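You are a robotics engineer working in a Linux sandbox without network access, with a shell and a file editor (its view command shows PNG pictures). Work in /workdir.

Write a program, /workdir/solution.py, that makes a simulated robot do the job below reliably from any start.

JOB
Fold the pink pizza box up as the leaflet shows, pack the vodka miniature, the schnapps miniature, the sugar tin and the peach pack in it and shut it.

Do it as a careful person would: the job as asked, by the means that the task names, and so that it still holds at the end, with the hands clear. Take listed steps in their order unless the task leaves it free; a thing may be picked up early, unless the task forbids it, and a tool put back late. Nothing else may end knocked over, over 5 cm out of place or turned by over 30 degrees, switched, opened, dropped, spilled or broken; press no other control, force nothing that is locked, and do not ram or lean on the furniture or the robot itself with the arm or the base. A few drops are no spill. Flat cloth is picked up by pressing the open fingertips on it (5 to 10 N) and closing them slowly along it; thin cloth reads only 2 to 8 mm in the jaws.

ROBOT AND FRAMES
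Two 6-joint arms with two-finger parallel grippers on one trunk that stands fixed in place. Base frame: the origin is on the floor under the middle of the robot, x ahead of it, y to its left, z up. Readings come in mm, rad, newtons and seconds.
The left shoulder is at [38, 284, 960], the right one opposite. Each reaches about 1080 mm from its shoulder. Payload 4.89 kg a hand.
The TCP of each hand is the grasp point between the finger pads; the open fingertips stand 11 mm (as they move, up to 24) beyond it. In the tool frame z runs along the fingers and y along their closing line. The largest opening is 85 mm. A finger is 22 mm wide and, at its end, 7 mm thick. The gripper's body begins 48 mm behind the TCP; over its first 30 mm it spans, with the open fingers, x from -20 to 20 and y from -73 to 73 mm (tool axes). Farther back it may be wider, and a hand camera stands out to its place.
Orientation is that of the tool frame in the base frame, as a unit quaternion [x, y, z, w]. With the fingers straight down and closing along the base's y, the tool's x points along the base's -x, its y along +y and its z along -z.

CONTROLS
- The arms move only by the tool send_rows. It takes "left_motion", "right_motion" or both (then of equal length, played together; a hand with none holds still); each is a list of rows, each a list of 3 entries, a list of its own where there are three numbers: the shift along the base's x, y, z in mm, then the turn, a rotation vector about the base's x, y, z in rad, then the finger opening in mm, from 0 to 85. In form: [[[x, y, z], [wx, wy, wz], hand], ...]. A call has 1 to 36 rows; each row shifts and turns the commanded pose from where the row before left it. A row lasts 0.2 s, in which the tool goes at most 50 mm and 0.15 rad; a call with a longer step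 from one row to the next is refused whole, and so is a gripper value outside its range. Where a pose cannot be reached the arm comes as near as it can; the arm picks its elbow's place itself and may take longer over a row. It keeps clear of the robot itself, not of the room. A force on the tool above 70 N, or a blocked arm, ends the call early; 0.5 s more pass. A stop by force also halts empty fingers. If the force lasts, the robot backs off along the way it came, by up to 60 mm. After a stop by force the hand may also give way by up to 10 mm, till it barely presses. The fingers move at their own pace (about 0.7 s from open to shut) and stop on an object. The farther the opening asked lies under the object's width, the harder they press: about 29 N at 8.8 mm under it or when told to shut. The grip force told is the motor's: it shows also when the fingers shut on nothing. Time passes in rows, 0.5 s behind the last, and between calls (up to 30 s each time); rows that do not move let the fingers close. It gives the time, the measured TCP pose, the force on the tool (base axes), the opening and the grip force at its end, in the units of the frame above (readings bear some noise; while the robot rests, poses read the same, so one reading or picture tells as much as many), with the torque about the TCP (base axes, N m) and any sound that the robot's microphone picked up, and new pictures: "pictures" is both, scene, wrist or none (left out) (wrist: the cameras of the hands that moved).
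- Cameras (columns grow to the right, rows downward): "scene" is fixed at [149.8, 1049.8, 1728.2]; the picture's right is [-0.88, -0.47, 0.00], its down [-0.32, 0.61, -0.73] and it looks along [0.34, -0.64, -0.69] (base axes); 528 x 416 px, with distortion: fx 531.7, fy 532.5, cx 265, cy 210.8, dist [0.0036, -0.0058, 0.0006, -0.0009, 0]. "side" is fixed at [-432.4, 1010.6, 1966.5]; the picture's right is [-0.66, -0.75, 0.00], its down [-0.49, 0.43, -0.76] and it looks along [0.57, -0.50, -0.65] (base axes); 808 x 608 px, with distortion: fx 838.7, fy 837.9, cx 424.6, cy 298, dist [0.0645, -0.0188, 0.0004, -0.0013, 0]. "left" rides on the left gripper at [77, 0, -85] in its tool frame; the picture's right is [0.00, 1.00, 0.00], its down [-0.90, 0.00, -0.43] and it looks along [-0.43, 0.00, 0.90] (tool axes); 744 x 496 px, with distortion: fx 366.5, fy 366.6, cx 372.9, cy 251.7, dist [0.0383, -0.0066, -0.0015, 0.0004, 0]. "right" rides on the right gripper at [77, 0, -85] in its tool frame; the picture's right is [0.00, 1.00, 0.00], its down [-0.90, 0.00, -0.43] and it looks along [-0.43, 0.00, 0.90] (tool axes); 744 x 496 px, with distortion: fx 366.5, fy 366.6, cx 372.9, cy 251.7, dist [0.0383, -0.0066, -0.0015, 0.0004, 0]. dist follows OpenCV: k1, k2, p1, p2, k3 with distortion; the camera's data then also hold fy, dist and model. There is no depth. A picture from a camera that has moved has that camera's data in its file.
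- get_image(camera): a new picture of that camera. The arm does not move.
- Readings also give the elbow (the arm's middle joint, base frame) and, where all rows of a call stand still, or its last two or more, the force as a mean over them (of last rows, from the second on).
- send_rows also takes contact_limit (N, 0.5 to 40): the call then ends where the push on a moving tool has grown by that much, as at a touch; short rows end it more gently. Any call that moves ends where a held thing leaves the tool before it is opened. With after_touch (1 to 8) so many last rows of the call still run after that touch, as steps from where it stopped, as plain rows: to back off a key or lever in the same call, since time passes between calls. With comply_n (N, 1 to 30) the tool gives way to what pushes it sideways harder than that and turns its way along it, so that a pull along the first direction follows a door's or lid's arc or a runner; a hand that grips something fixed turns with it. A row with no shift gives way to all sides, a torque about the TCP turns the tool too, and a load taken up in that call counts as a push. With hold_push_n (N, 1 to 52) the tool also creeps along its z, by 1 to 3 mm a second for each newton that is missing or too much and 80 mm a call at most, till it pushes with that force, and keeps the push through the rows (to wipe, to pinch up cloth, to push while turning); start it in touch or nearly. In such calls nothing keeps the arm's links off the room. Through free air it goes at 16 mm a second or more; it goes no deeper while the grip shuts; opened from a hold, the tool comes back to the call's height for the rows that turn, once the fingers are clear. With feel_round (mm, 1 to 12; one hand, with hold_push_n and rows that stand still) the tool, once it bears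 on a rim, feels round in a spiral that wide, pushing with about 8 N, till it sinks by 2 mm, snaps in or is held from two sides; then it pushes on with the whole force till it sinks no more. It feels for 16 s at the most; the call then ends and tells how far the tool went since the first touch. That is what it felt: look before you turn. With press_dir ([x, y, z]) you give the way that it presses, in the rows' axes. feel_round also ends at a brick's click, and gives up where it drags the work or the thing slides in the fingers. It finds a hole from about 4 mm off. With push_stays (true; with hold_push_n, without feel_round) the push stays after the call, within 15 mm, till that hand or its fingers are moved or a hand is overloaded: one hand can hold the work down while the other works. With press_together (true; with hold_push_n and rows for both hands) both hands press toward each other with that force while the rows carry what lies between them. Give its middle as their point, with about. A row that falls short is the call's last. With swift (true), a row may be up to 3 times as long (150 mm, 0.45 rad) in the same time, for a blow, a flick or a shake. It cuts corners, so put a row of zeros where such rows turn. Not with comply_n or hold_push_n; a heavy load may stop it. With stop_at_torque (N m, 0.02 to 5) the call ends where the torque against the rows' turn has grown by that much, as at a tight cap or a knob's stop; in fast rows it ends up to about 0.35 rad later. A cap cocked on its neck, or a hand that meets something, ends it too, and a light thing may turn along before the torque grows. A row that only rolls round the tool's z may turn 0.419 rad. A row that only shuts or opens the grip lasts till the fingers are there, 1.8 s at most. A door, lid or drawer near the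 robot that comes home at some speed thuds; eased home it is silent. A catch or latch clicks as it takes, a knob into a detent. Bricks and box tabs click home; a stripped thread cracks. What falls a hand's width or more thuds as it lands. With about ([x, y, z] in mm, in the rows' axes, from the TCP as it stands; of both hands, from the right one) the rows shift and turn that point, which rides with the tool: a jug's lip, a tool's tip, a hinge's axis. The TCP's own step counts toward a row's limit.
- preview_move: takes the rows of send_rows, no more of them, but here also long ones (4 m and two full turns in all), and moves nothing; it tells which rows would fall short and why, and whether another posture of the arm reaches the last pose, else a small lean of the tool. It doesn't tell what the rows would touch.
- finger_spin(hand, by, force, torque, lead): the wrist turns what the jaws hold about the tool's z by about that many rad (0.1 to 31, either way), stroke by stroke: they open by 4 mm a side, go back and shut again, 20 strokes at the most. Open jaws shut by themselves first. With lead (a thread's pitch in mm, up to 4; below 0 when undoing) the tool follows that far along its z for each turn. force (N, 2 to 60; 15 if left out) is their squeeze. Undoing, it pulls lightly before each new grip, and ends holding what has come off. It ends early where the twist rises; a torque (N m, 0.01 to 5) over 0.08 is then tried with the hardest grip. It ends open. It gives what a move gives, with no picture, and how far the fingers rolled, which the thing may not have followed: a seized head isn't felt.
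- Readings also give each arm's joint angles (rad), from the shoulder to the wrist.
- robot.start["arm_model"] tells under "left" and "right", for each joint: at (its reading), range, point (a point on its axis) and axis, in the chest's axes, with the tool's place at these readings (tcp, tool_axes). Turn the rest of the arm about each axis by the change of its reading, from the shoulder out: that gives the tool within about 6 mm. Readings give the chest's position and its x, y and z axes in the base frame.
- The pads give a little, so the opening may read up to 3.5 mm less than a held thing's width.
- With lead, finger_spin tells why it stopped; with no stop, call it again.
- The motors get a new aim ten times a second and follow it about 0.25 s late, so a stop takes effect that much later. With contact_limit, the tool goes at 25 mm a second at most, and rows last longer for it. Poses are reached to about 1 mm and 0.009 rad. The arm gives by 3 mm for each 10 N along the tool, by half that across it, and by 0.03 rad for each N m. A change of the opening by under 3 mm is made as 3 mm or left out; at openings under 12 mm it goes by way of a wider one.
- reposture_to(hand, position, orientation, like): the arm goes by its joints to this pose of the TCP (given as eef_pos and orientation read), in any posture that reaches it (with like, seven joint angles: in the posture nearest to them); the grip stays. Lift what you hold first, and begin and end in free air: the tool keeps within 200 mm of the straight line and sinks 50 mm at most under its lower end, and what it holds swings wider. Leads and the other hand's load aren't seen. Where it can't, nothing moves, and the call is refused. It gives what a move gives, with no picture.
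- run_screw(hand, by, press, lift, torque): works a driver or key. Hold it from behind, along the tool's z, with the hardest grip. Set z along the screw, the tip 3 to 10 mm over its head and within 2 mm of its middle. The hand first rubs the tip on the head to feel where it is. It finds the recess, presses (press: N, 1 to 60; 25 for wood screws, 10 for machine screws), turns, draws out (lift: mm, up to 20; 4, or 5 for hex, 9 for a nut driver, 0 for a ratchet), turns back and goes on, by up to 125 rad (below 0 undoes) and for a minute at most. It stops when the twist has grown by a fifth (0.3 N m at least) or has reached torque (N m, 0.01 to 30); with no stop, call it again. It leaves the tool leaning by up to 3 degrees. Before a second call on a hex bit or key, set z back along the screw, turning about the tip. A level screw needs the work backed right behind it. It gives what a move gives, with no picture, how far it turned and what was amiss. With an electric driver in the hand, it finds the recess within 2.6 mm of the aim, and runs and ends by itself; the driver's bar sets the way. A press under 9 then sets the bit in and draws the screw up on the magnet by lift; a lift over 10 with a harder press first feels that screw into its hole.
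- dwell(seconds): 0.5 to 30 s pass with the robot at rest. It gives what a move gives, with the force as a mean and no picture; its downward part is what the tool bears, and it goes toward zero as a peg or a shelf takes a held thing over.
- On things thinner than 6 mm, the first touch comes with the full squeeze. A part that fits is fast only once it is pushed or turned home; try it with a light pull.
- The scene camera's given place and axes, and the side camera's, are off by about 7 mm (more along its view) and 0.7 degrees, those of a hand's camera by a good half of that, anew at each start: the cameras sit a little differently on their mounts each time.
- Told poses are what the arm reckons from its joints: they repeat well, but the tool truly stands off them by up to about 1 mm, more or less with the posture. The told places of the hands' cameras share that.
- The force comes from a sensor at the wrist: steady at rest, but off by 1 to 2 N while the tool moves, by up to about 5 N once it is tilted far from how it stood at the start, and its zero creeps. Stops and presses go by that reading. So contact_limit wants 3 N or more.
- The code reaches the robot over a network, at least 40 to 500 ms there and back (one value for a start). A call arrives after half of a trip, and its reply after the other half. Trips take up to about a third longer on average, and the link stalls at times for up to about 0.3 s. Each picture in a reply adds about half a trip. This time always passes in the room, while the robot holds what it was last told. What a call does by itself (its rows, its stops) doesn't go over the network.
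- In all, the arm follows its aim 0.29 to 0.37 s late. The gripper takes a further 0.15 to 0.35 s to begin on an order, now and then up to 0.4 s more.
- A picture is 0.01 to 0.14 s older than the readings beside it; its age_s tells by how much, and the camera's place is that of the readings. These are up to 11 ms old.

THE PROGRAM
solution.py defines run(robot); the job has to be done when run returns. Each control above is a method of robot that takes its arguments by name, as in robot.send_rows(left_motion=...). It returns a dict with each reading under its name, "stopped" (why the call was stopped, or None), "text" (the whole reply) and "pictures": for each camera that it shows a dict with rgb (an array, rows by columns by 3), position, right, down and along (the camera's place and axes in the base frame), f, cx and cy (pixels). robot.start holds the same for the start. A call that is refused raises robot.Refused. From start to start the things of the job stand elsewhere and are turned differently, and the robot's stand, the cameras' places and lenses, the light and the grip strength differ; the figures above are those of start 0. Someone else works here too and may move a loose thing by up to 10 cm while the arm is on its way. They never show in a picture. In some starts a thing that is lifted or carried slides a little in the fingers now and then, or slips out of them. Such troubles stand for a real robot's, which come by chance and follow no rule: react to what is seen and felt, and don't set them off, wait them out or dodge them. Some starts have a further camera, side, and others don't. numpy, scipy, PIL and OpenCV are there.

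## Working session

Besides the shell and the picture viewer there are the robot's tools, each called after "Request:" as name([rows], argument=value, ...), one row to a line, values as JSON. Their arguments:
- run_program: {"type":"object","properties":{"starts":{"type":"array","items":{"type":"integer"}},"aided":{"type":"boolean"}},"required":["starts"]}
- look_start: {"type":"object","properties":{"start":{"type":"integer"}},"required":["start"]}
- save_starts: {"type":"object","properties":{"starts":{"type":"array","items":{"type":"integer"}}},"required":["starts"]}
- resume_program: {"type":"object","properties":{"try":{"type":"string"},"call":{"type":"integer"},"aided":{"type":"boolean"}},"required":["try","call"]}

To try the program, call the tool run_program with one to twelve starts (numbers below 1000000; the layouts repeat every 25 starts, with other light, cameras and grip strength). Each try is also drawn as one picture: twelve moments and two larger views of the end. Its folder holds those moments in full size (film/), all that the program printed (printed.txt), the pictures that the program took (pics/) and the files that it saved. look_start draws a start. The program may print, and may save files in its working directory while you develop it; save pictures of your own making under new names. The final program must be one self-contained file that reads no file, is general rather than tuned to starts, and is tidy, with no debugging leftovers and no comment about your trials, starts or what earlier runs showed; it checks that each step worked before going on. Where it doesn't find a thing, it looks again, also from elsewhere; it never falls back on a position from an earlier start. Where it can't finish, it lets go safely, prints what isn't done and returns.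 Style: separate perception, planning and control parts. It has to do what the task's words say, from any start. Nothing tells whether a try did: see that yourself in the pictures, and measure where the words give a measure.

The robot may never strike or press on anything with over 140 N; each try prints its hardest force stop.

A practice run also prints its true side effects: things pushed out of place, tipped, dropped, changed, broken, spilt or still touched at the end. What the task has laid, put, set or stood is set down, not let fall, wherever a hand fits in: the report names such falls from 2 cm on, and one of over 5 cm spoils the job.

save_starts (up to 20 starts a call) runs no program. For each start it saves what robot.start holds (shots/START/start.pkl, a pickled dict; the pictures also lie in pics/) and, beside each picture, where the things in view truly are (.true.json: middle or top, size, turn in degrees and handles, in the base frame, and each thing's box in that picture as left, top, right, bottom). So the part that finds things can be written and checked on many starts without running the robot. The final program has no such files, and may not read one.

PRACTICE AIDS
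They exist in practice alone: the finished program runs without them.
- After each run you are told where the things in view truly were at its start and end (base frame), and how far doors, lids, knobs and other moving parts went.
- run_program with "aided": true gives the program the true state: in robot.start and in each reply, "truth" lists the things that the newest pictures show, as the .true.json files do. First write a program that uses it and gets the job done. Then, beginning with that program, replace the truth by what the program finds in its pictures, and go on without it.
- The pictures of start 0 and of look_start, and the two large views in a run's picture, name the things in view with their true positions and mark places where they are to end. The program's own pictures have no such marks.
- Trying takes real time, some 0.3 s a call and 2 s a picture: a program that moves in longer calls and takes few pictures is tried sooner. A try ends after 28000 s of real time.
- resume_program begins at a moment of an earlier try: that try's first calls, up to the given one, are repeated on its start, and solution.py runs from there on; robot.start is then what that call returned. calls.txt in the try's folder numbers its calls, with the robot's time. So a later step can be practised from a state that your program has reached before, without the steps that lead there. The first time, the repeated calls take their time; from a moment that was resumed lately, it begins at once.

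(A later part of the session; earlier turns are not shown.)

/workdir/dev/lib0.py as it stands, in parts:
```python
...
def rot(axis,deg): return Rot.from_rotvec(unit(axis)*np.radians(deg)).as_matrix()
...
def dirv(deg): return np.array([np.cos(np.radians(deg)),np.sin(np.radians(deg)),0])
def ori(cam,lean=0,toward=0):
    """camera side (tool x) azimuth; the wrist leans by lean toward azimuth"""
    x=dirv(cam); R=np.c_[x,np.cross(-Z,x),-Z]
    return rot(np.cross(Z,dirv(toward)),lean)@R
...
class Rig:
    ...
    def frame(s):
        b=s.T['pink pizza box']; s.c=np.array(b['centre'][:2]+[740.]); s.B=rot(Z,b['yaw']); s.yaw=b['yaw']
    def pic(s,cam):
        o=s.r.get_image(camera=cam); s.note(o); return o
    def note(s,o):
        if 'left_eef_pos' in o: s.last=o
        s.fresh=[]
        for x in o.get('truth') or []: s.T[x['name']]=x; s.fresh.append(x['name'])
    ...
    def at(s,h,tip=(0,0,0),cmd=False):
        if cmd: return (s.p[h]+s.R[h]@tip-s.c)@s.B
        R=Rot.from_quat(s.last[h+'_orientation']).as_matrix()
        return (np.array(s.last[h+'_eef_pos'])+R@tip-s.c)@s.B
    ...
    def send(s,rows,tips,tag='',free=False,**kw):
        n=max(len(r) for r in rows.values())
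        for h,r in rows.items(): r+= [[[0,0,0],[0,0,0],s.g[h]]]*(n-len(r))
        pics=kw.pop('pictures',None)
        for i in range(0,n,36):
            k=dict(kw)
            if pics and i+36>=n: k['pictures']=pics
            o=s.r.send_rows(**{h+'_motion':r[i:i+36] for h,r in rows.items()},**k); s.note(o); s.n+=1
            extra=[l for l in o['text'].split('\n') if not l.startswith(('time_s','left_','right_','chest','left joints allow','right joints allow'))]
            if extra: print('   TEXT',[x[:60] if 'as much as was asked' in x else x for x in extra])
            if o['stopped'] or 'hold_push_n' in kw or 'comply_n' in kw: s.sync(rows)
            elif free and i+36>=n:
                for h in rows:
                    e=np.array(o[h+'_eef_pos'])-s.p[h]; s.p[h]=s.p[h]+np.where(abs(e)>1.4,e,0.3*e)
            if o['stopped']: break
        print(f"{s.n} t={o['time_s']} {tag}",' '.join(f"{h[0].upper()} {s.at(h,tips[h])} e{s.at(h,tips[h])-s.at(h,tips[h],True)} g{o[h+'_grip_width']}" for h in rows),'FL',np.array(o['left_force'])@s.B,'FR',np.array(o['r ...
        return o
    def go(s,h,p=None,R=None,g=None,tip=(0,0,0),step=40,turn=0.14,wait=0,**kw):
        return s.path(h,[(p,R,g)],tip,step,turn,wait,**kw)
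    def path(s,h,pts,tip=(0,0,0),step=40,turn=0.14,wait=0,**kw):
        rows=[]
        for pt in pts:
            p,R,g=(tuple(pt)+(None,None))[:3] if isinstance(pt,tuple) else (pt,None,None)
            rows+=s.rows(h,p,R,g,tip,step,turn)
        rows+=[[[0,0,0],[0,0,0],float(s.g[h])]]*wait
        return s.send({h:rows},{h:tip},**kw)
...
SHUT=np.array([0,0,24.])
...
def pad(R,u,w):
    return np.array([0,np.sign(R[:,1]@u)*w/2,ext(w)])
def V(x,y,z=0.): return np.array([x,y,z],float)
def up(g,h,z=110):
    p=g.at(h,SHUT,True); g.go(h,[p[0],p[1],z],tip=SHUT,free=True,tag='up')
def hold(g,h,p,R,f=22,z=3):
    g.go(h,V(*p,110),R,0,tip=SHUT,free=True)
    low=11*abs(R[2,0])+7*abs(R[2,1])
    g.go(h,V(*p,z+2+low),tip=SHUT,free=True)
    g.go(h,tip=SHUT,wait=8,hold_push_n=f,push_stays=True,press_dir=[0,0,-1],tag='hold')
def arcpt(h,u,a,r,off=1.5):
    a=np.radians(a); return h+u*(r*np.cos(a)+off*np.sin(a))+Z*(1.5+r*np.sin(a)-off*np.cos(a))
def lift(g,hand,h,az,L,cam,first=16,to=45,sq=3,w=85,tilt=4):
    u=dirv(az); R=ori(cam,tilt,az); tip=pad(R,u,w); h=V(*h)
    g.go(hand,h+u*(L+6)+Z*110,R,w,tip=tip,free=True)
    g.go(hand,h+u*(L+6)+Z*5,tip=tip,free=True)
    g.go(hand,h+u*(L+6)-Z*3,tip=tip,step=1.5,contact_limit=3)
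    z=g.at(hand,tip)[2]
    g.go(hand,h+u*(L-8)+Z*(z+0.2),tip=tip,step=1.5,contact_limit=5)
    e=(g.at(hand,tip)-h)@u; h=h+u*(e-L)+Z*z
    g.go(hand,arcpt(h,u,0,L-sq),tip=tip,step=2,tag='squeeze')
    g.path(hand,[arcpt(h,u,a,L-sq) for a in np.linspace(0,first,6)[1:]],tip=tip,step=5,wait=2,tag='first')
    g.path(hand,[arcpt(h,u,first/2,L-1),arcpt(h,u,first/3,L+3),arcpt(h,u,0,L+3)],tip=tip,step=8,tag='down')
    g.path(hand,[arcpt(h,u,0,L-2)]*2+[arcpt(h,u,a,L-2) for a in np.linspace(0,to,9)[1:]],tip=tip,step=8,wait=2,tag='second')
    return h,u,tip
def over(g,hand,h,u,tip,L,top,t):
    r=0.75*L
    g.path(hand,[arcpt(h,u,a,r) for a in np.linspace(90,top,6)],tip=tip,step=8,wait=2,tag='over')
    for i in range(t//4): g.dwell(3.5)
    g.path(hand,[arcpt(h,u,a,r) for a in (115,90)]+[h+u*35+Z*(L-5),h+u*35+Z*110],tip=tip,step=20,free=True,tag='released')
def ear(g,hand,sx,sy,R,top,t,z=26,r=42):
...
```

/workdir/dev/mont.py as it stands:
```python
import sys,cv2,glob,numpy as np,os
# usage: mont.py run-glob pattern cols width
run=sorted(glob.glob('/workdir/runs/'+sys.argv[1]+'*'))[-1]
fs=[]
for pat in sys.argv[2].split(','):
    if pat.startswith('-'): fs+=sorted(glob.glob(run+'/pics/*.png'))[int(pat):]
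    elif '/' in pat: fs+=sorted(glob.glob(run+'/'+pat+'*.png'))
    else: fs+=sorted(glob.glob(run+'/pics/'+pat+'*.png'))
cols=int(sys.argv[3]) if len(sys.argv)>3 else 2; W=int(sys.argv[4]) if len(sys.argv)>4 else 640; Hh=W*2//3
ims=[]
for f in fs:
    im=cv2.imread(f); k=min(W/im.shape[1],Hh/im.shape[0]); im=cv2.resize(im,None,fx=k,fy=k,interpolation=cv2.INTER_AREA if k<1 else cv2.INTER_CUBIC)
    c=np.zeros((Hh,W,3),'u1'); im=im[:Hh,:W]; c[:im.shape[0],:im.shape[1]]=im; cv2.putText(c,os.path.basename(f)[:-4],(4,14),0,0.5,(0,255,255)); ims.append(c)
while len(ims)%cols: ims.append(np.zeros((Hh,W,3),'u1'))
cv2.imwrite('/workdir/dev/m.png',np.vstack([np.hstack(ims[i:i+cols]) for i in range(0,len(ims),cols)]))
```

```bash
cd /workdir; head -50 $(ls -d runs/*|tail -1)/printed.txt; python3 dev/mont.py 010 -2 2 800
```

```text
1 t=2.1  L [ 60.1  64.7 110.4] e[ 0.1 -0.2  0.3] g0.0 FL [ 1.1 -1.   0.7] FR [-0.2  0.1 -0.1] box [0. 0. 1.] 0 t0 
2 t=3.4  L [59.9 64.4 10.4] e[-0.1 -0.4  0.2] g0.0 FL [ 1.7 -1.4  1. ] FR [-0.2 -0.2 -0.2] box [0. 0. 1.] 0 t0 
3 t=5.9 hold L [60.  64.4  7.2] e[0. 0. 0.] g0.0 FL [-3.2  0.4 23.1] FR [-0.3 -0.1 -0.1] box [0. 0. 1.] -1 t0 
4 t=10.0  R [-157.3  -19.5  109.9] e[-0.6  0.4 -0.1] g85.2 FL [-3.1 -0.6 20.8] FR [-0.1 -0.3 -0.1] box [0. 0. 1.] -1 t0 
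5 t=11.3  R [-156.4  -19.6    5.5] e[0.1 0.3 0.3] g85.2 FL [-3.8  0.2 23.5] FR [-0.1  0.1  0.5] box [ 1. -1.  1.] -1 t0 
   TEXT ['stopped in row 6 (right hand): the force on the tool changed']
6 t=13.0  R [-157.   -19.4    1.3] e[0. 0. 0.] g85.2 FL [-3.   0.3 22.8] FR [-0.1 -0.2  0.4] box [ 1. -1.  1.] -1 t0 
   TEXT ['stopped in row 8 (right hand): the force on the tool changed']
7 t=15.2  R [-149.   -20.8    1.2] e[0. 0. 0.] g85.2 FL [-0.9  0.5 22.3] FR [0. 0. 0.] box [ 2. -1.  1.] 0 t0 
8 t=16.3 squeeze R [-147.9  -20.2    1.1] e[-1.9 -0.2 -0.2] g85.2 FL [-0.5  0.5 22.3] FR [-5.9 -1.4  0.1] box [ 2. -1.  1.] 0 t0 
9 t=18.4 first R [-144.7  -19.6   13.8] e[-0.1  0.4 -0.2] g85.2 FL [ 0.   0.1 22.4] FR [-0.1  0.2 -0.2] box [ 2. -1.  1.] 0 t0 
10 t=19.7 down R [-152.1  -19.2    1.7] e[-0.1  0.8  0.4] g85.2 FL [ 0.   0.3 22.7] FR [0.1 0.3 0.2] box [ 2. -1.  1.] 0 t0 
11 t=22.8 second R [-134.6  -19.5   35. ] e[-0.3  0.5  0.1] g85.2 FL [-0.  -0.1 22.5] FR [-0.4  0.1 -0.3] box [ 2. -1.  1.] 0 t0 LS=1.0
12 t=25.9 over R [-71.8 -19.6  26.2] e[ 0.2  0.4 -0.4] g85.2 FL [-0.3 -0.1 22.5] FR [-0.7  0.  -0.2] box [ 2. -1.  1.] 0 t0 LS=1.0
13 t=30.0 dwell FL [-0.2 -0.2 22.4] FR [-0.5  0.1 -0.2] box [ 2. -1.  1.] 0 t0 LS=1.0
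14 t=34.0 dwell FL [ 0.1 -0.3 22.4] FR [-0.7  0.  -0.3] box [ 2. -1.  1.] 0 t0 LS=1.0
15 t=38.1 dwell FL [-0.1 -0.5 22.4] FR [-0.4  0.   0. ] box [ 2. -1.  1.] 0 t0 LS=1.0
16 t=42.2 dwell FL [-0.1 -0.4 22. ] FR [-0.2  0.1 -0.4] box [ 2. -1.  1.] 0 t0 LS=1.0
17 t=44.5 released R [-135.3  -19.4  110.8] e[-0.2  0.4 -0.3] g85.2 FL [ 0.1 -0.6 21.9] FR [-0.5  0.2 -0.4] box [ 2. -1.  1.] 0 t0 LS=1.0
18 t=45.8 up L [ 59.3  65.4 101.7] e[-0.5  0.7 -0.1] g0.0 FL [ 0.7 -1.1  0.2] FR [-0.2  0.1  0.1] box [ 2. -1.  2.] 0 t0 LS=1.0
19 t=47.2  L [110.1  40.1 129.6] e[ 0.1  0.1 -0.3] g0.0 FL [ 0.1 -0.1  0. ] FR [-0.3  0.   0.1] box [ 2. -1.  2.] 0 t0 LS=1.0
20 t=50.3  R [-49.7  -0.2 109.4] e[ 0.2 -0.1 -0.4] g0.0 FL [-0.1 -0.2  0.5] FR [-0.1  0.6  0.3] box [ 2. -1.  2.] 0 t0 LS=1.0
21 t=51.6  R [-49.1  -0.2  10.2] e[ 0.7 -0.1  0. ] g0.0 FL [-0.1 -0.5  0.1] FR [0.1 1.1 0.5] box [ 2. -1.  2.] 0 t0 LS=1.0
22 t=54.1 hold R [-49.6  -0.    7.8] e[0. 0. 0.] g0.0 FL [-0.2 -0.5  0.1] FR [-5.2  1.5 23.3] box [ 2. -1.  1.] 0 t0 LS=1.0
23 t=55.6  L [156.1  21.2 110.1] e[-0.3  0.9  0. ] g50.1 FL [-0.4 -0.2  0.7] FR [-4.9  1.4 21.4] box [ 2. -1.  1.] 0 t0 LS=1.0
24 t=56.9  L [156.5  20.6   5. ] e[ 0.   0.5 -0.1] g50.1 FL [ 0.2 -0.2  0.8] FR [-5.3  1.8 21.4] box [ 2. -1.  1.] 0 t0 LS=1.0
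   TEXT ['stopped in row 6 (left hand): the force on the tool changed ']
25 t=58.7  L [156.5  20.3   1.1] e[0. 0. 0.] g50.1 FL [0.2 0.3 0.9] FR [-4.7  1.7 21.3] box [ 2. -1.  1.] 0 t0 LS=1.0
   TEXT ['stopped in row 6 (left hand): the force on the tool changed ']
26 t=60.5  L [152.7  20.3   1.2] e[0. 0. 0.] g50.4 FL [ 2.3 -0.8  0.7] FR [-4.7  1.6 21.3] box [ 2. -1.  1.] 0 t0 LS=1.0
27 t=61.5 squeeze L [152.1  20.3   0.9] e[ 2.4  0.3 -0.2] g51.3 FL [ 7.2 -0.3  0.9] FR [-5.   1.4 21.6] box [ 2. -1.  1.] 0 t0 LS=1.0
28 t=63.6 first L [151.1  20.3   9. ] e[ 2.   0.3 -0.9] g51.3 FL [ 7.4 -0.8 -1.9] FR [-5.1  1.5 21.5] box [ 2. -1.  1.] 0 t0 LS=1.0 RS=9.4
29 t=64.9 down L [155.3  20.5   1.1] e[-0.4  0.5  0. ] g50.1 FL [-0.  -0.1  0.8] FR [-4.4  1.6 21.3] box [ 2. -1.  1.] 0 t0 LS=1.0 RS=0.9
30 t=68.0 second L [137.5  20.4  34.2] e[-0.5  0.4 -0.5] g50.1 FL [ 1.1 -0.5  0.3] FR [-4.6  1.4 20.8] box [ 2. -1.  1.] 0 t0 LS=1.0
31 t=71.1 over L [75.  20.5 26.2] e[-0.7  0.5 -0.2] g50.1 FL [ 1.  -0.2  0.5] FR [-4.1  1.6 21. ] box [ 2. -1.  1.] 0 t0 LS=1.0
32 t=75.2 dwell FL [ 1.1 -0.1  0.6] FR [-3.8  1.6 21.1] box [ 2. -1.  1.] 0 t0 LS=1.0
33 t=79.2 dwell FL [0.8 0.1 0.9] FR [-4.   1.6 21.3] box [ 3. -1.  1.] 0 t0 LS=1.0
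34 t=81.5 released L [137.8  20.4 110.6] e[-0.6  0.3 -0.3] g50.1 FL [ 0.8 -0.6 -0.3] FR [-3.4  1.5 20.8] box [ 3. -1.  1.] 0 t0 LS=1.0
35 t=83.4  L [ 132.5 -121.   105.9] e[-0.4  0.2 -0.1] g0.0 FL [ 0.4 -0.1  0.8] FR [-3.2  1.8 20.9] box [ 3. -1.  1.] 0 t0 LS=1.0
36 t=84.5  L [ 132.5 -121.    25.4] e[-0.4  0.2 -0.4] g0.0 FL [ 0.6 -0.6  1. ] FR [-3.8  1.9 21.2] box [ 3. -1.  1.] 0 t0 LS=1.0
37 t=87.0 ear L [  75.3 -125.    26.1] e[-0.3 -0.2  0.1] g0.0 FL [ 0.6 -0.4  0.7] FR [-3.4  1.4 20.9] box [ 3. -1.  1.] 0 t0 LS=1.0
38 t=89.7 ear L [ 65.1 -65.6  25.9] e[ 0.2 -0.2 -0.1] g0.0 FL [-0.  -1.8  0.7] FR [-3.2  1.2 20.6] box [ 3. -1.  1.] 0 t0 LS=1.0
39 t=98.2 dwell FL [-0.1 -1.5  0.6] FR [-2.7  1.6 20.7] box [ 4. -1.  1.] 0 t0 LS=1.0
40 t=100.3 released L [  76.1 -124.5  106.2] e[0.3 0.2 0.1] g0.0 FL [-0.  -0.3 -0.4] FR [-2.3  0.7 22.2] box [ 4. -1.  1.] 0 t0 LS=1.0
41 t=101.6 up R [-49.6  -0.2  98.4] e[-0.1 -0.1 -0.1] g0.0 FL [-0.4 -0.1 -0.1] FR [ 0.3  1.  -0.3] box [ 3. -1.  2.] 0 t0 LS=1.0
42 t=103.1  R [-120.7 -130.   130.4] e[-0.5  0.   0.3] g0.0 FL [-0.  -0.6  0.3] FR [-0.1  0.3 -0.2] box [ 3. -1.  2.] 0 t0 LS=1.0
43 t=105.2  L [  9.8  75.1 109.6] e[-0.2  0.1 -0.3] g0.0 FL [ 0.6 -1.2  0.6] FR [-0.1  0.3 -0.2] box [ 3. -1.  2.] 0 t0 LS=1.0
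44 t=106.5  L [ 9.9 74.5  9.3] e[-0.  -0.4 -0.2] g0.0 FL [ 1.  -1.4  1.7] FR [ 0.4  0.1 -0.1] box [ 3. -1.  2.] 0 t0 LS=1.0
45 t=109.0 hold L [10.2 74.3  7.5] e[0. 0. 0.] g0.0 FL [-2.9  1.2 20.6] FR [ 0.1 -0.   0. ] box [ 3. -1.  1.] 0 t0 LS=1.0
46 t=109.9  R [-132.2 -121.   106.1] e[-0.1  0.5  0.1] g0.0 FL [-2.9  1.  21.1] FR [0.2 0.5 0.2] box [ 3. -1.  1.] 0 t0 LS=1.0
```

```bash
cd /workdir/dev; python3 - <<'E'
s=open('lib0.py').read()
a=s.index("def hold("); b=s.index("def arcpt(")
s=s[:a]+'''def hold(g,h,p,R,f=35,z=3):
    g.frame()
    g.go(h,V(*p,110),R,0,tip=SHUT,free=True)
    low=11*abs(R[2,0])+7*abs(R[2,1])
    o=g.go(h,V(*p,z+2+low),tip=SHUT,free=True); f0=np.array(o[h+'_force'])
    o=g.go(h,tip=SHUT,wait=7,hold_push_n=f,push_stays=True,press_dir=[0,0,-1],tag='hold')
    d=(np.array(o[h+'_force'])-f0)@g.B/3.5; d[2]=0
    g.go(h,g.at(h,SHUT,True)+d,tip=SHUT,wait=3,hold_push_n=f,push_stays=True,press_dir=[0,0,-1],tag='hold')
'''+s[b:]
a=s.index("def lift("); b=s.index("def over(")
s=s[:a]+'''def lift(g,hand,h,az,L,cam,first=24,to=45,sq=5,w=85,tilt=4):
    g.frame()
    u=dirv(az); R=ori(cam,tilt,az); tip=pad(R,u,w); h=V(*h)
    g.go(hand,h+u*(L+6)+Z*110,R,w,tip=tip,free=True)
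    g.go(hand,h+u*(L+6)+Z*5,tip=tip,free=True)
    g.go(hand,h+u*(L+6)-Z*3,tip=tip,step=1.5,contact_limit=3)
    z=g.at(hand,tip)[2]
    g.go(hand,h+u*(L-8)+Z*z,tip=tip,step=1.5,contact_limit=5)
    e=(g.at(hand,tip)-h)@u; h=h+u*(e-L)+Z*(z-0.5)
    g.go(hand,arcpt(h,u,0,L-sq),tip=tip,step=2,tag='squeeze')
    g.path(hand,[arcpt(h,u,a,L-sq) for a in np.linspace(0,first,6)[1:]],tip=tip,step=5,wait=2,tag='first')
    g.path(hand,[arcpt(h,u,first/2,L+3),arcpt(h,u,0,L+3)],tip=tip,step=8,tag='down')
    o=g.path(hand,[arcpt(h,u,0,L-3.5)]*2+[arcpt(h,u,a,L-3.5) for a in np.linspace(0,to,9)[1:]],tip=tip,step=8,wait=2,tag='second')
    assert np.array(o[hand+'_force'])@g.B@u>2
    return h,u,tip
'''+s[b:]
s=s.replace("""s.B=rot(Z,b['yaw']); s.yaw=b['yaw']""","""s.yaw=b['yaw']
        P={'front wall':(0,-91.5),'back wall':(0,91.5),'left side':(-101.5,0),'right side':(101.5,0)}
        pr=[(0j,complex(*b['centre'][:2]))]+[(complex(*v),complex(*s.T['pink pizza box '+k]['pivot'][:2])) for k,v in P.items() if 'pink pizza box '+k in s.fresh]
        if len(pr)>2:
            a,c=np.array(pr).T; r=((c-c.mean())*np.conj(a-a.mean())).sum(); r/=abs(r); t=c.mean()-r*a.mean(); s.c=np.array([t.real,t.imag,740.]); s.yaw=np.degrees(np.angle(r))
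        s.B=rot(Z,s.yaw)""")
s=s.replace("""        print(f"{s.n} t={o['time_s']} {tag}",""","""        if tag or not free: print(f"{s.n} t={o['time_s']} {tag}",""")
open('lib0.py','w').write(s)
E
cat lib0.py > ../solution.py; cat >> ../solution.py <<'E'
def run(robot):
    t0=time.time()
    g=Rig(robot)
    hold(g,'left',(60,65),ori(90,25,80))
    h,u,tip=lift(g,'right',(-101.5,-20),180,49,270)
    over(g,'right',h,u,tip,49,142,16)
    up(g,'left'); g.go('left',[110,40,130],ori(90),tip=SHUT,free=True)
    hold(g,'right',(-50,0),ori(180,28,180))
    h,u,tip=lift(g,'left',(101.5,20),0,49,90)
    over(g,'left',h,u,tip,49,142,8)
    ear(g,'left',1,-1,ori(45,5,45),140,8)
    up(g,'right'); g.go('right',[-120,-130,130],ori(180,10,180),tip=SHUT,free=True)
    hold(g,'left',(10,75),ori(90,25,90))
    ear(g,'right',-1,-1,ori(180,10,180),140,15)
    print(time.time()-t0)
E
```

```text
(no output)
```

Request:
run_program(starts=[0], aided=true)

```text
start 0: the program crashed; ended at 25 s after 12 calls; force stops 0; side effects: kit box is still touched; picture: runs/011_start0/film.png
truly, at the start (base frame, mm): pink pizza box middle [626.0, 184.0, 741.0], turned 46.0 degrees; vodka miniature middle [709.0, -117.0, 750.0], turned 136.0 degrees; pink pizza box inside top [625.0, 185.0, 743.0], turned 46.0 degrees; schnapps miniature middle [769.0, -263.0, 750.0], turned 128.0 degrees; sugar tin middle [922.0, -61.0, 750.0], turned -158.0 degrees; peach pack middle [816.0, -144.0, 750.0], turned 95.0 degrees; pink pizza box front wall middle [709.0, 102.0, 741.0], turned to -0.0 degrees (shut 90.0, open 0.0); pink pizza box right side middle [715.0, 274.0, 741.0], turned to 0.0 degrees (shut 90.0, open 0.0); pink pizza box wall top middle [729.0, 83.0, 741.0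], turned to -0.0 degrees (shut 90.0, open 0.0); pink pizza box right front ear middle [798.0, 191.0, 741.0], turned to -0.0 degrees (shut 90.0, open 0.0); pink pizza box inner wall middle [749.0, 64.0, 741.0], turned to 0.0 degrees (shut 90.0, open 0.0); pink pizza box back wall middle [543.0, 265.0, 741.0], turned to -0.0 degrees (shut 90.0, open 0.0); pink pizza box left side middle [538.0, 94.0, 741.0], turned to 0.0 degrees (shut 90.0, open 0.0); pink pizza box right back ear middle [632.0, 355.0, 741.0], turned to 0.0 degrees (shut 90.0, open 0.0); pink pizza box left front ear middle [622.0, 12.0, 741.0], turned to -0.0 degrees (shut 90.0, open 0.0); leaflet middle [906.0, 353.0, 873.0], turned -60.0 degrees
truly, at the end (base frame, mm): pink pizza box middle [628.0, 186.0, 741.0], turned 46.0 degrees; vodka miniature middle [709.0, -117.0, 750.0], turned 136.0 degrees; pink pizza box inside top [627.0, 187.0, 743.0], turned 46.0 degrees; schnapps miniature middle [769.0, -263.0, 750.0], turned 128.0 degrees; sugar tin middle [922.0, -61.0, 750.0], turned -158.0 degrees; peach pack middle [816.0, -144.0, 750.0], turned 95.0 degrees; pink pizza box left side middle [541.0, 95.0, 742.0], turned to 0.6 degrees (shut 90.0, open 0.0); pink pizza box back wall middle [544.0, 266.0, 741.0], turned to 0.0 degrees (shut 90.0, open 0.0); pink pizza box right back ear middle [632.0, 357.0, 742.0], turned to 0.1 degrees (shut 90.0, open 0.0); pink pizza box right side middle [716.0, 276.0, 742.0], turned to 0.0 degrees (shut 90.0, open 0.0); pink pizza box left front ear middle [625.0, 13.0, 742.0], turned to -0.0 degrees (shut 90.0, open 0.0); pink pizza box front wall middle [712.0, 105.0, 742.0], turned to -0.0 degrees (shut 90.0, open 0.0); pink pizza box left back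 ear middle [457.0, 175.0, 742.0], turned to 0.0 degrees (shut 90.0, open 0.0); pink pizza box wall top middle [732.0, 86.0, 742.0], turned to 0.0 degrees (shut 90.0, open 0.0); pink pizza box lid middle [465.0, 343.0, 742.0], turned to -0.0 degrees (shut 90.0, open 0.0); pink pizza box right lid wing middle [543.0, 429.0, 742.0], turned to 0.0 degrees (shut 90.0, open 0.0)
truly, parts that move: pink pizza box front wall turns from 90 (shut) to 0 (open) degrees: -0 at the start, -0 to -0 on the way, -0 at the end; pink pizza box right side turns from 90 (shut) to 0 (open) degrees: 0 at the start, 0 to 0 on the way, 0 at the end; pink pizza box wall top turns from 90 (shut) to 0 (open) degrees: -0 at the start, -0 to -0 on the way, 0 at the end; pink pizza box right front ear turns from 90 (shut) to 0 (open) degrees: -0 at the start, -0 to -0 on the way, -0 at the end; pink pizza box inner wall turns from 90 (shut) to 0 (open) degrees: 0 at the start, 0 to 0 on the way, 0 at the end; pink pizza box back wall turns from 90 (shut) to 0 (open) degrees: -0 at the start, -0 to -0 on the way, 0 at the end; pink pizza box left side turns from 90 (shut) to 0 (open) degrees: 0 at the start, 0 to 0.6 on the way, 0.6 at the end; pink pizza box right back ear turns from 90 (shut) to 0 (open) degrees: 0 at the start, 0 to 0.1 on the way, 0.1 at the end
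3 t=5.7 hold L [59.7 64.3  7.1] e[0. 0. 0.] g0.0 FL [-5.4  1.6 35.4] FR [-0.1  0.  -0.2] box [0. 0. 1.] -1 t0 
4 t=7.2 hold L [59.7 64.3  7.2] e[0. 0. 0.] g0.0 FL [-2.1 -2.4 33.8] FR [-0.1 -0.1 -0.3] box [0. 0. 1.] -1 t0 
   TEXT ['stopped in row 6 (right hand): the force on the tool changed']
7 t=15.2  R [-155.7  -19.9    1. ] e[0. 0. 0.] g85.2 FL [-1.6 -1.7 34. ] FR [-0.1  0.   0.4] box [-0.  0.  1.] -0 t0 
   TEXT ['stopped in row 8 (right hand): the force on the tool changed']
8 t=17.3  R [-149.5  -20.5    1.3] e[0. 0. 0.] g85.2 FL [-1.1 -2.  34. ] FR [-2.3  0.2 -0.2] box [-0.  0.  1.] -0 t0 
9 t=18.6 squeeze R [-147.7  -21.2    1.1] e[-3.1 -1.2  0.6] g85.5 FL [ 2.3 -0.5 32.8] FR [-12.9  -2.9   2.2] box [1. 0. 1.] 1 t0 
10 t=20.7 first R [-141.1  -20.3   17.9] e[ 0.3 -0.3 -0.6] g85.2 FL [ 2.8  0.5 35.8] FR [-0.2  0.2 -0.4] box [3. 0. 1.] 1 t0 
11 t=22.2 down R [-152.1  -20.1    1.2] e[ 0.4 -0.1  0.7] g85.2 FL [ 2.6  0.2 35.7] FR [0.6 0.2 1.8] box [3. 0. 1.] 1 t0 
12 t=25.3 second R [-133.5  -20.3   32.5] e[ 0.3 -0.3 -0.6] g85.2 FL [ 2.6  0.3 35.7] FR [-0.1 -0.1 -0.4] box [3. 0. 1.] 1 t0 LS=0.6
Traceback (most recent call last):
  File "solution.py", line 146, in run
    h,u,tip=lift(g,'right',(-101.5,-20),180,49,270)
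            ~~~~^^^^^^^^^^^^^^^^^^^^^^^^^^^^^^^^^^^
  File "solution.py", line 123, in lift
    assert np.array(o[hand+'_force'])@g.B@u>2
           ^^^^^^^^^^^^^^^^^^^^^^^^^^^^^^^^^^
AssertionError
```

```bash
cd /workdir; head -c -2900 $(ls -d runs/*|tail -1)/printed.txt
```

```text
(no output)
```

```bash
cd /workdir/dev; cat lib0.py > ../solution.py; cat >> ../solution.py <<'E'
def probe(g,hand,h,az,L,cam,tilt,F,zs):
    g.frame()
    u=dirv(az); R=ori(cam,tilt,az); tip=pad(R,u,85); h=V(*h)
    g.go(hand,h+u*(L+6)+Z*70,R,85,tip=tip,free=True)
    g.go(hand,h+u*(L+6)+Z*5,tip=tip,free=True)
    g.go(hand,h+u*(L+6)-Z*3,tip=tip,step=1.5,contact_limit=3)
    z=g.at(hand,tip)[2]
    g.go(hand,h+u*(L-8)+Z*z,tip=tip,step=1.5,contact_limit=5)
    pd=list(map(float,-g.B@u))
    g.go(hand,tip=tip,wait=5,hold_push_n=F,press_dir=pd,push_stays=True)
    for dz in zs:
        g.go(hand,g.at(hand,tip,True)+Z*dz,tip=tip,step=2,wait=2,hold_push_n=F,press_dir=pd,push_stays=True)
    g.go(hand,g.at(hand,tip,True)+u*25,tip=tip,free=True,tag='off')
    g.go(hand,g.at(hand,tip,True)+Z*80,tip=tip,free=True)
def run(robot):
    g=Rig(robot)
    hold(g,'left',(70,0),ori(90,15,45),f=30)
    probe(g,'right',(-101.5,0),180,49,270,4,14,[2,2,2,2,2,2,3,3,3,3])
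    up(g,'left'); g.go('left',[110,20,130],ori(90),tip=SHUT,free=True)
    hold(g,'right',(-50,0),ori(180,28,180),f=30)
    probe(g,'left',(101.5,0),0,49,90,15,14,[2,2,2,2,2,2,3,3,3,3])
E
```

```text
(no output)
```

Request:
run_program(starts=[0], aided=true)

```text
start 0: the program ran to its end; ended at 71 s after 44 calls; force stops 0; side effects: kit box is still touched; picture: runs/012_start0/film.png
truly, at the start (base frame, mm): pink pizza box middle [626.0, 184.0, 741.0], turned 46.0 degrees; vodka miniature middle [709.0, -117.0, 750.0], turned 136.0 degrees; pink pizza box inside top [625.0, 185.0, 743.0], turned 46.0 degrees; schnapps miniature middle [769.0, -263.0, 750.0], turned 128.0 degrees; sugar tin middle [922.0, -61.0, 750.0], turned -158.0 degrees; peach pack middle [816.0, -144.0, 750.0], turned 95.0 degrees; pink pizza box front wall middle [709.0, 102.0, 741.0], turned to -0.0 degrees (shut 90.0, open 0.0); pink pizza box right side middle [715.0, 274.0, 741.0], turned to 0.0 degrees (shut 90.0, open 0.0); pink pizza box wall top middle [729.0, 83.0, 741.0], turned to -0.0 degrees (shut 90.0, open 0.0); pink pizza box right front ear middle [798.0, 191.0, 741.0], turned to -0.0 degrees (shut 90.0, open 0.0); pink pizza box inner wall middle [749.0, 64.0, 741.0], turned to 0.0 degrees (shut 90.0, open 0.0); pink pizza box back wall middle [543.0, 265.0, 741.0], turned to -0.0 degrees (shut 90.0, open 0.0); pink pizza box left side middle [538.0, 94.0, 741.0], turned to 0.0 degrees (shut 90.0, open 0.0); pink pizza box right back ear middle [632.0, 355.0, 741.0], turned to 0.0 degrees (shut 90.0, open 0.0); pink pizza box left front ear middle [622.0, 12.0, 741.0], turned to -0.0 degrees (shut 90.0, open 0.0); leaflet middle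 [906.0, 353.0, 873.0], turned -60.0 degrees
truly, at the end (base frame, mm): pink pizza box middle [628.0, 185.0, 741.0], turned 46.0 degrees; vodka miniature middle [709.0, -117.0, 750.0], turned 136.0 degrees; pink pizza box inside top [627.0, 187.0, 743.0], turned 46.0 degrees; schnapps miniature middle [769.0, -263.0, 750.0], turned 128.0 degrees; sugar tin middle [922.0, -61.0, 750.0], turned -158.0 degrees; peach pack middle [816.0, -144.0, 750.0], turned 95.0 degrees; pink pizza box left side middle [540.0, 95.0, 743.0], turned to 4.2 degrees (shut 90.0, open 0.0); pink pizza box right side middle [716.0, 275.0, 746.0], turned to 9.8 degrees (shut 90.0, open 0.0); pink pizza box back wall middle [545.0, 267.0, 741.0], turned to 0.0 degrees (shut 90.0, open 0.0); pink pizza box left back ear middle [457.0, 177.0, 743.0], turned to 0.0 degrees (shut 90.0, open 0.0); pink pizza box front wall middle [711.0, 104.0, 742.0], turned to 0.0 degrees (shut 90.0, open 0.0); pink pizza box left front ear middle [624.0, 13.0, 743.0], turned to 0.0 degrees (shut 90.0, open 0.0); pink pizza box wall top middle [731.0, 84.0, 742.0], turned to -0.0 degrees (shut 90.0, open 0.0); pink pizza box right front ear middle [800.0, 193.0, 746.0], turned to 0.0 degrees (shut 90.0, open 0.0); pink pizza box right back ear middle [633.0, 356.0, 746.0], turned to 0.0 degrees (shut 90.0, open 0.0); pink pizza box inner wall middle [750.0, 65.0, 742.0], turned to -0.0 degrees (shut 90.0, open 0.0)
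truly, parts that move: pink pizza box front wall turns from 90 (shut) to 0 (open) degrees: -0 at the start, -0 to -0 on the way, 0 at the end; pink pizza box right side turns from 90 (shut) to 0 (open) degrees: 0 at the start, 0 to 30.2 on the way, 9.8 at the end; pink pizza box wall top turns from 90 (shut) to 0 (open) degrees: -0 at the start, -0 to -0 on the way, -0 at the end; pink pizza box right front ear turns from 90 (shut) to 0 (open) degrees: -0 at the start, -0 to -0 on the way, 0 at the end; pink pizza box inner wall turns from 90 (shut) to 0 (open) degrees: 0 at the start, 0 to 0 on the way, -0 at the end; pink pizza box back wall turns from 90 (shut) to 0 (open) degrees: -0 at the start, -0 to -0 on the way, 0 at the end; pink pizza box left side turns from 90 (shut) to 0 (open) degrees: 0 at the start, 0 to 19.1 on the way, 4.2 at the end; pink pizza box right back ear turns from 90 (shut) to 0 (open) degrees: 0 at the start, 0 to 0 on the way, 0 at the end
 5.4 -0.3 30.1] FR [-0.2  0.2  0.3] box [ 3. -1.  1.] 0 t0 LS=4.2
20 t=34.1 off R [-146.5   -0.3   25.3] e[1.1 0.3 0.3] g85.2 FL [ 5.  -0.7 29.8] FR [ 0.4 -0.   0. ] box [ 3. -1.  1.] 0 t0 LS=4.2
22 t=36.5 up L [68.1  1.4 96.1] e[0. 0. 0.] g0.0 FL [ 1.1 -0.2  0. ] FR [ 0.1  0.1 -0.1] box [3. 0. 2.] 0 t0 LS=4.2
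26 t=45.1 hold R [-49.3   0.4   7.9] e[0. 0. 0.] g0.0 FL [ 0.4 -0.3  0.3] FR [-6.6  1.6 29.2] box [ 0. -1.  1.] 0 t0 LS=4.2
27 t=46.6 hold R [-49.4   0.4   8. ] e[0. 0. 0.] g0.0 FL [ 0.2 -0.1  0.3] FR [-0.9  2.9 29.8] box [ 0. -1.  1.] 0 t0 LS=4.2
   TEXT ['stopped in row 6 (left hand): the force on the tool changed ']
30 t=50.6  L [157.    1.    1.8] e[0. 0. 0.] g85.2 FL [-0.6 -0.3  1.7] FR [-0.9  2.8 29.6] box [-0. -1.  1.] 1 t0 LS=4.2
   TEXT ['stopped in row 8 (left hand): the force on the tool changed ']
31 t=52.7  L [149.9  -0.    2.1] e[0. 0. 0.] g85.2 FL [ 2.5 -1.4  0.3] FR [-0.8  2.8 29.3] box [-0. -1.  1.] 1 t0 LS=4.2
32 t=54.6  L [149.    0.1   2.7] e[0. 0. 0.] g85.5 FL [14.8 -0.1  0.3] FR [-2.8  2.6 30.3] box [-1.  0.  1.] 1 t0 LS=4.2 RS=1.3
33 t=55.9  L [148.8  -0.1   4.2] e[0. 0. 0.] g85.5 FL [13.3  0.6  0. ] FR [-2.9  2.4 30.5] box [-1.  0.  1.] 1 t0 LS=4.2 RS=2.7
34 t=57.1  L [148.2  -0.1   6.7] e[0. 0. 0.] g85.5 FL [13.4  0.3 -1.2] FR [-3.4  2.3 30.5] box [-1.  0.  1.] 1 t0 LS=4.2 RS=6.0
35 t=58.4  L [148.3  -0.1   7.7] e[0. 0. 0.] g85.5 FL [12.8  0.3 -1.6] FR [-3.7  2.3 30.4] box [-1.  0.  1.] 1 t0 LS=4.2 RS=7.4
36 t=59.7  L [147.6  -0.2  10.4] e[0. 0. 0.] g85.5 FL [13.6  0.7 -1.9] FR [-3.9  2.3 30.6] box [-1.  0.  1.] 1 t0 LS=4.2 RS=10.4
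37 t=61.0  L [147.3  -0.1  12.2] e[0. 0. 0.] g85.5 FL [14.1 -0.1 -0.9] FR [-4.8  2.2 30.5] box [-1.  0.  1.] 1 t0 LS=4.2 RS=12.5
38 t=62.3  L [146.8  -0.1  13.7] e[0. 0. 0.] g85.5 FL [13.  -0.2 -1.8] FR [-4.4  2.4 30.5] box [-1.  0.  1.] 1 t0 LS=4.2 RS=14.4
39 t=63.8  L [145.5   0.   16.9] e[0. 0. 0.] g85.5 FL [11.7  0.3 -1.1] FR [-4.5  2.2 30.4] box [-1. -1.  1.] 1 t0 LS=4.2 RS=18.2
40 t=65.3  L [144.2  -0.1  20.5] e[0. 0. 0.] g85.5 FL [12.7  0.8 -0.2] FR [-5.2  1.6 30.5] box [-1. -1.  1.] 1 t0 LS=4.2 RS=22.7
41 t=66.8  L [142.7   0.   24.1] e[0. 0. 0.] g85.5 FL [11.2 -1.8  0. ] FR [-5.4  1.3 30.9] box [-1. -1.  1.] 1 t0 LS=4.2 RS=27.0
42 t=68.3  L [141.   -0.   26.1] e[0. 0. 0.] g85.5 FL [12.3  0.8  0.7] FR [-5.5  1.5 30.4] box [-1. -1.  1.] 1 t0 LS=4.2 RS=30.2
43 t=69.3 off L [161.5  -0.   25.3] e[-0.2  0.1 -0.6] g85.2 FL [ 0.1 -0.1  0.3] FR [-4.5  1.6 30. ] box [-1. -1.  1.] 1 t0 LS=4.2 RS=9.8
```

```bash
cd /workdir; head -c -2900 $(ls -d runs/*|tail -1)/printed.txt
```

```text
3 t=6.1 hold L [69.9 -0.3  4.5] e[0. 0. 0.] g0.0 FL [-4.8  4.6 30.7] FR [-0.2 -0.2  0.3] box [0. 0. 1.] 0 t0 
4 t=7.6 hold L [69.9 -0.3  4.6] e[0. 0. 0.] g0.0 FL [-0.9  0.8 29.2] FR [ 0.1 -0.   0.1] box [0. 0. 1.] -1 t0 
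   TEXT ['stopped in row 6 (right hand): the force on the tool changed']
7 t=15.6  R [-156.4   -0.     1.3] e[0. 0. 0.] g85.2 FL [-0.9  0.5 28.7] FR [-0.3  0.3  0. ] box [-0.  0.  1.] -1 t0 
   TEXT ['stopped in row 8 (right hand): the force on the tool changed']
8 t=17.6  R [-149.7   -0.4    1.1] e[0. 0. 0.] g85.2 FL [-0.7  0.4 28.7] FR [-0.4  0.1 -0.2] box [-0.  0.  1.] -1 t0 
9 t=19.5  R [-148.1   -0.5    1. ] e[0. 0. 0.] g85.5 FL [ 1.6  0.1 30. ] FR [-12.7  -0.2   1.8] box [1. 0. 1.] 0 t0 
10 t=20.8  R [-147.2   -0.5    1.7] e[0. 0. 0.] g85.5 FL [ 3.  -0.4 29.8] FR [-13.9   0.2   0.4] box [ 2. -1.  1.] 0 t0 LS=0.9
11 t=22.1  R [-146.7   -0.4    3.8] e[0. 0. 0.] g85.5 FL [ 4.1 -0.5 29.8] FR [-13.8  -0.1  -0.7] box [3. 0. 1.] 0 t0 LS=3.4
12 t=23.4  R [-146.4   -0.3    5.2] e[0. 0. 0.] g85.5 FL [ 4.5 -0.5 29.7] FR [-13.2   0.1  -1.1] box [3. 0. 1.] 0 t0 LS=5.0
13 t=24.7  R [-146.2   -0.4    7.6] e[0. 0. 0.] g85.5 FL [ 4.7 -0.3 29.8] FR [-12.9   0.4  -1.4] box [3. 0. 1.] 0 t0 LS=7.6
14 t=26.0  R [-145.9   -0.4    8.8] e[0. 0. 0.] g85.5 FL [ 5.1 -0.5 29.8] FR [-12.9   0.1  -1.6] box [3. 0. 1.] 0 t0 LS=9.0
15 t=27.3  R [-145.1   -0.5   10.8] e[0. 0. 0.] g85.5 FL [ 5.4 -0.3 29.5] FR [-12.6  -0.2  -2. ] box [3. 0. 1.] 0 t0 LS=11.5
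16 t=28.8  R [-144.3   -0.5   13.6] e
```

```bash
cd /workdir; sed -n 13,17p runs/012_start0/printed.txt
```

```text
15 t=27.3  R [-145.1   -0.5   10.8] e[0. 0. 0.] g85.5 FL [ 5.4 -0.3 29.5] FR [-12.6  -0.2  -2. ] box [3. 0. 1.] 0 t0 LS=11.5
16 t=28.8  R [-144.3   -0.5   13.6] e[0. 0. 0.] g85.5 FL [ 5.9 -0.4 29.5] FR [-13.4   0.3  -2. ] box [3. 0. 1.] 0 t0 LS=15.1
17 t=30.2  R [-143.3   -0.4   17. ] e[0. 0. 0.] g85.5 FL [ 5.9 -0.4 29.6] FR [-11.5  -0.2  -1.9] box [ 3. -1.  1.] -1 t0 LS=19.1
18 t=31.7  R [-137.8   -0.8   21.9] e[0. 0. 0.] g85.2 FL [ 5.2 -0.3 30. ] FR [-0.4 -0.1  0.1] box [ 3. -1.  1.] -1 t0 LS=4.2
19 t=33.2  R [-123.    -0.7   24.7] e[0. 0. 0.] g85.2 FL [ 5.4 -0.3 30.1] FR [-0.2  0.2  0.3] box [ 3. -1.  1.] 0 t0 LS=4.2
```

```bash
cd /workdir/dev; python3 - <<'E'
s=open('lib0.py').read()
a=s.index("def lift("); b=s.index("def over(")
s=s[:a]+'''def lift(g,hand,h,az,L,cam,first=22,to=45,F=18,w=85,tilt=5):
    g.frame()
    u=dirv(az); R=ori(cam,tilt,az); tip=pad(R,u,w); h=V(*h)
    g.go(hand,h+u*(L+5)+Z*110,R,w,tip=tip,free=True)
    g.go(hand,h+u*(L+5)+Z*4,tip=tip,free=True)
    g.go(hand,h+u*(L+5)-Z*3,tip=tip,step=2,contact_limit=3)
    z=g.at(hand,tip)[2]; h=h+Z*(z-0.3)
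    g.go(hand,arcpt(h,u,0,L-8),tip=tip,step=2,contact_limit=5)
    h=h+u*((g.at(hand,tip)-h)@u-L)
    g.path(hand,[arcpt(h,u,0,L)]*5+[arcpt(h,u,a,L) for a in np.linspace(0,first,8)[1:]],tip=tip,hold_push_n=F,press_dir=list(map(float,-g.B@u)),push_stays=True,tag='first')
    g.path(hand,[arcpt(h,u,first/2,L+7),arcpt(h,u,0,L+7)],tip=tip,step=8,tag='down',free=True)
    g.go(hand,arcpt(h,u,0,L-8),tip=tip,step=2,contact_limit=4)
    h=h+u*((g.at(hand,tip)-h)@u-L)
    o=g.path(hand,[arcpt(h,u,0,L-3)]+[arcpt(h,u,a,L-3) for a in np.linspace(0,to,9)[1:]],tip=tip,step=8,wait=2,tag='second')
    assert np.array(o[hand+'_force'])@g.B@u>2
    return h,u,tip
'''+s[b:]
s=s.replace("if extra: print('   TEXT',[x[:60] if 'as much as was asked' in x else x for x in extra])","extra=[x for x in extra if 'as much as was asked' not in x]\n            if extra: print('   TEXT',extra)")
s=s.replace("""{o['time_s']} {tag}\"""","""{o['time_s']} {tag}{'!' if o['stopped'] else ''}\"""")
open('lib0.py','w').write(s)
E
cat lib0.py > ../solution.py; cat >> ../solution.py <<'E'
def run(robot):
    t0=time.time()
    g=Rig(robot)
    hold(g,'left',(70,0),ori(90,15,45),f=40)
    h,u,tip=lift(g,'right',(-101.5,0),180,49,270)
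    over(g,'right',h,u,tip,49,142,16)
    up(g,'left'); g.go('left',[110,20,130],ori(90),tip=SHUT,free=True)
    hold(g,'right',(-55,0),ori(180,28,180),f=40)
    h,u,tip=lift(g,'left',(101.5,0),0,49,90)
    over(g,'left',h,u,tip,49,142,8)
    ear(g,'left',1,-1,ori(45,5,45),140,8)
    up(g,'right'); g.go('right',[-120,-130,130],ori(180,10,180),tip=SHUT,free=True)
    hold(g,'left',(10,75),ori(90,25,90),f=25)
    ear(g,'right',-1,-1,ori(180,10,180),140,15)
    print(time.time()-t0)
E
```

```text
(no output)
```

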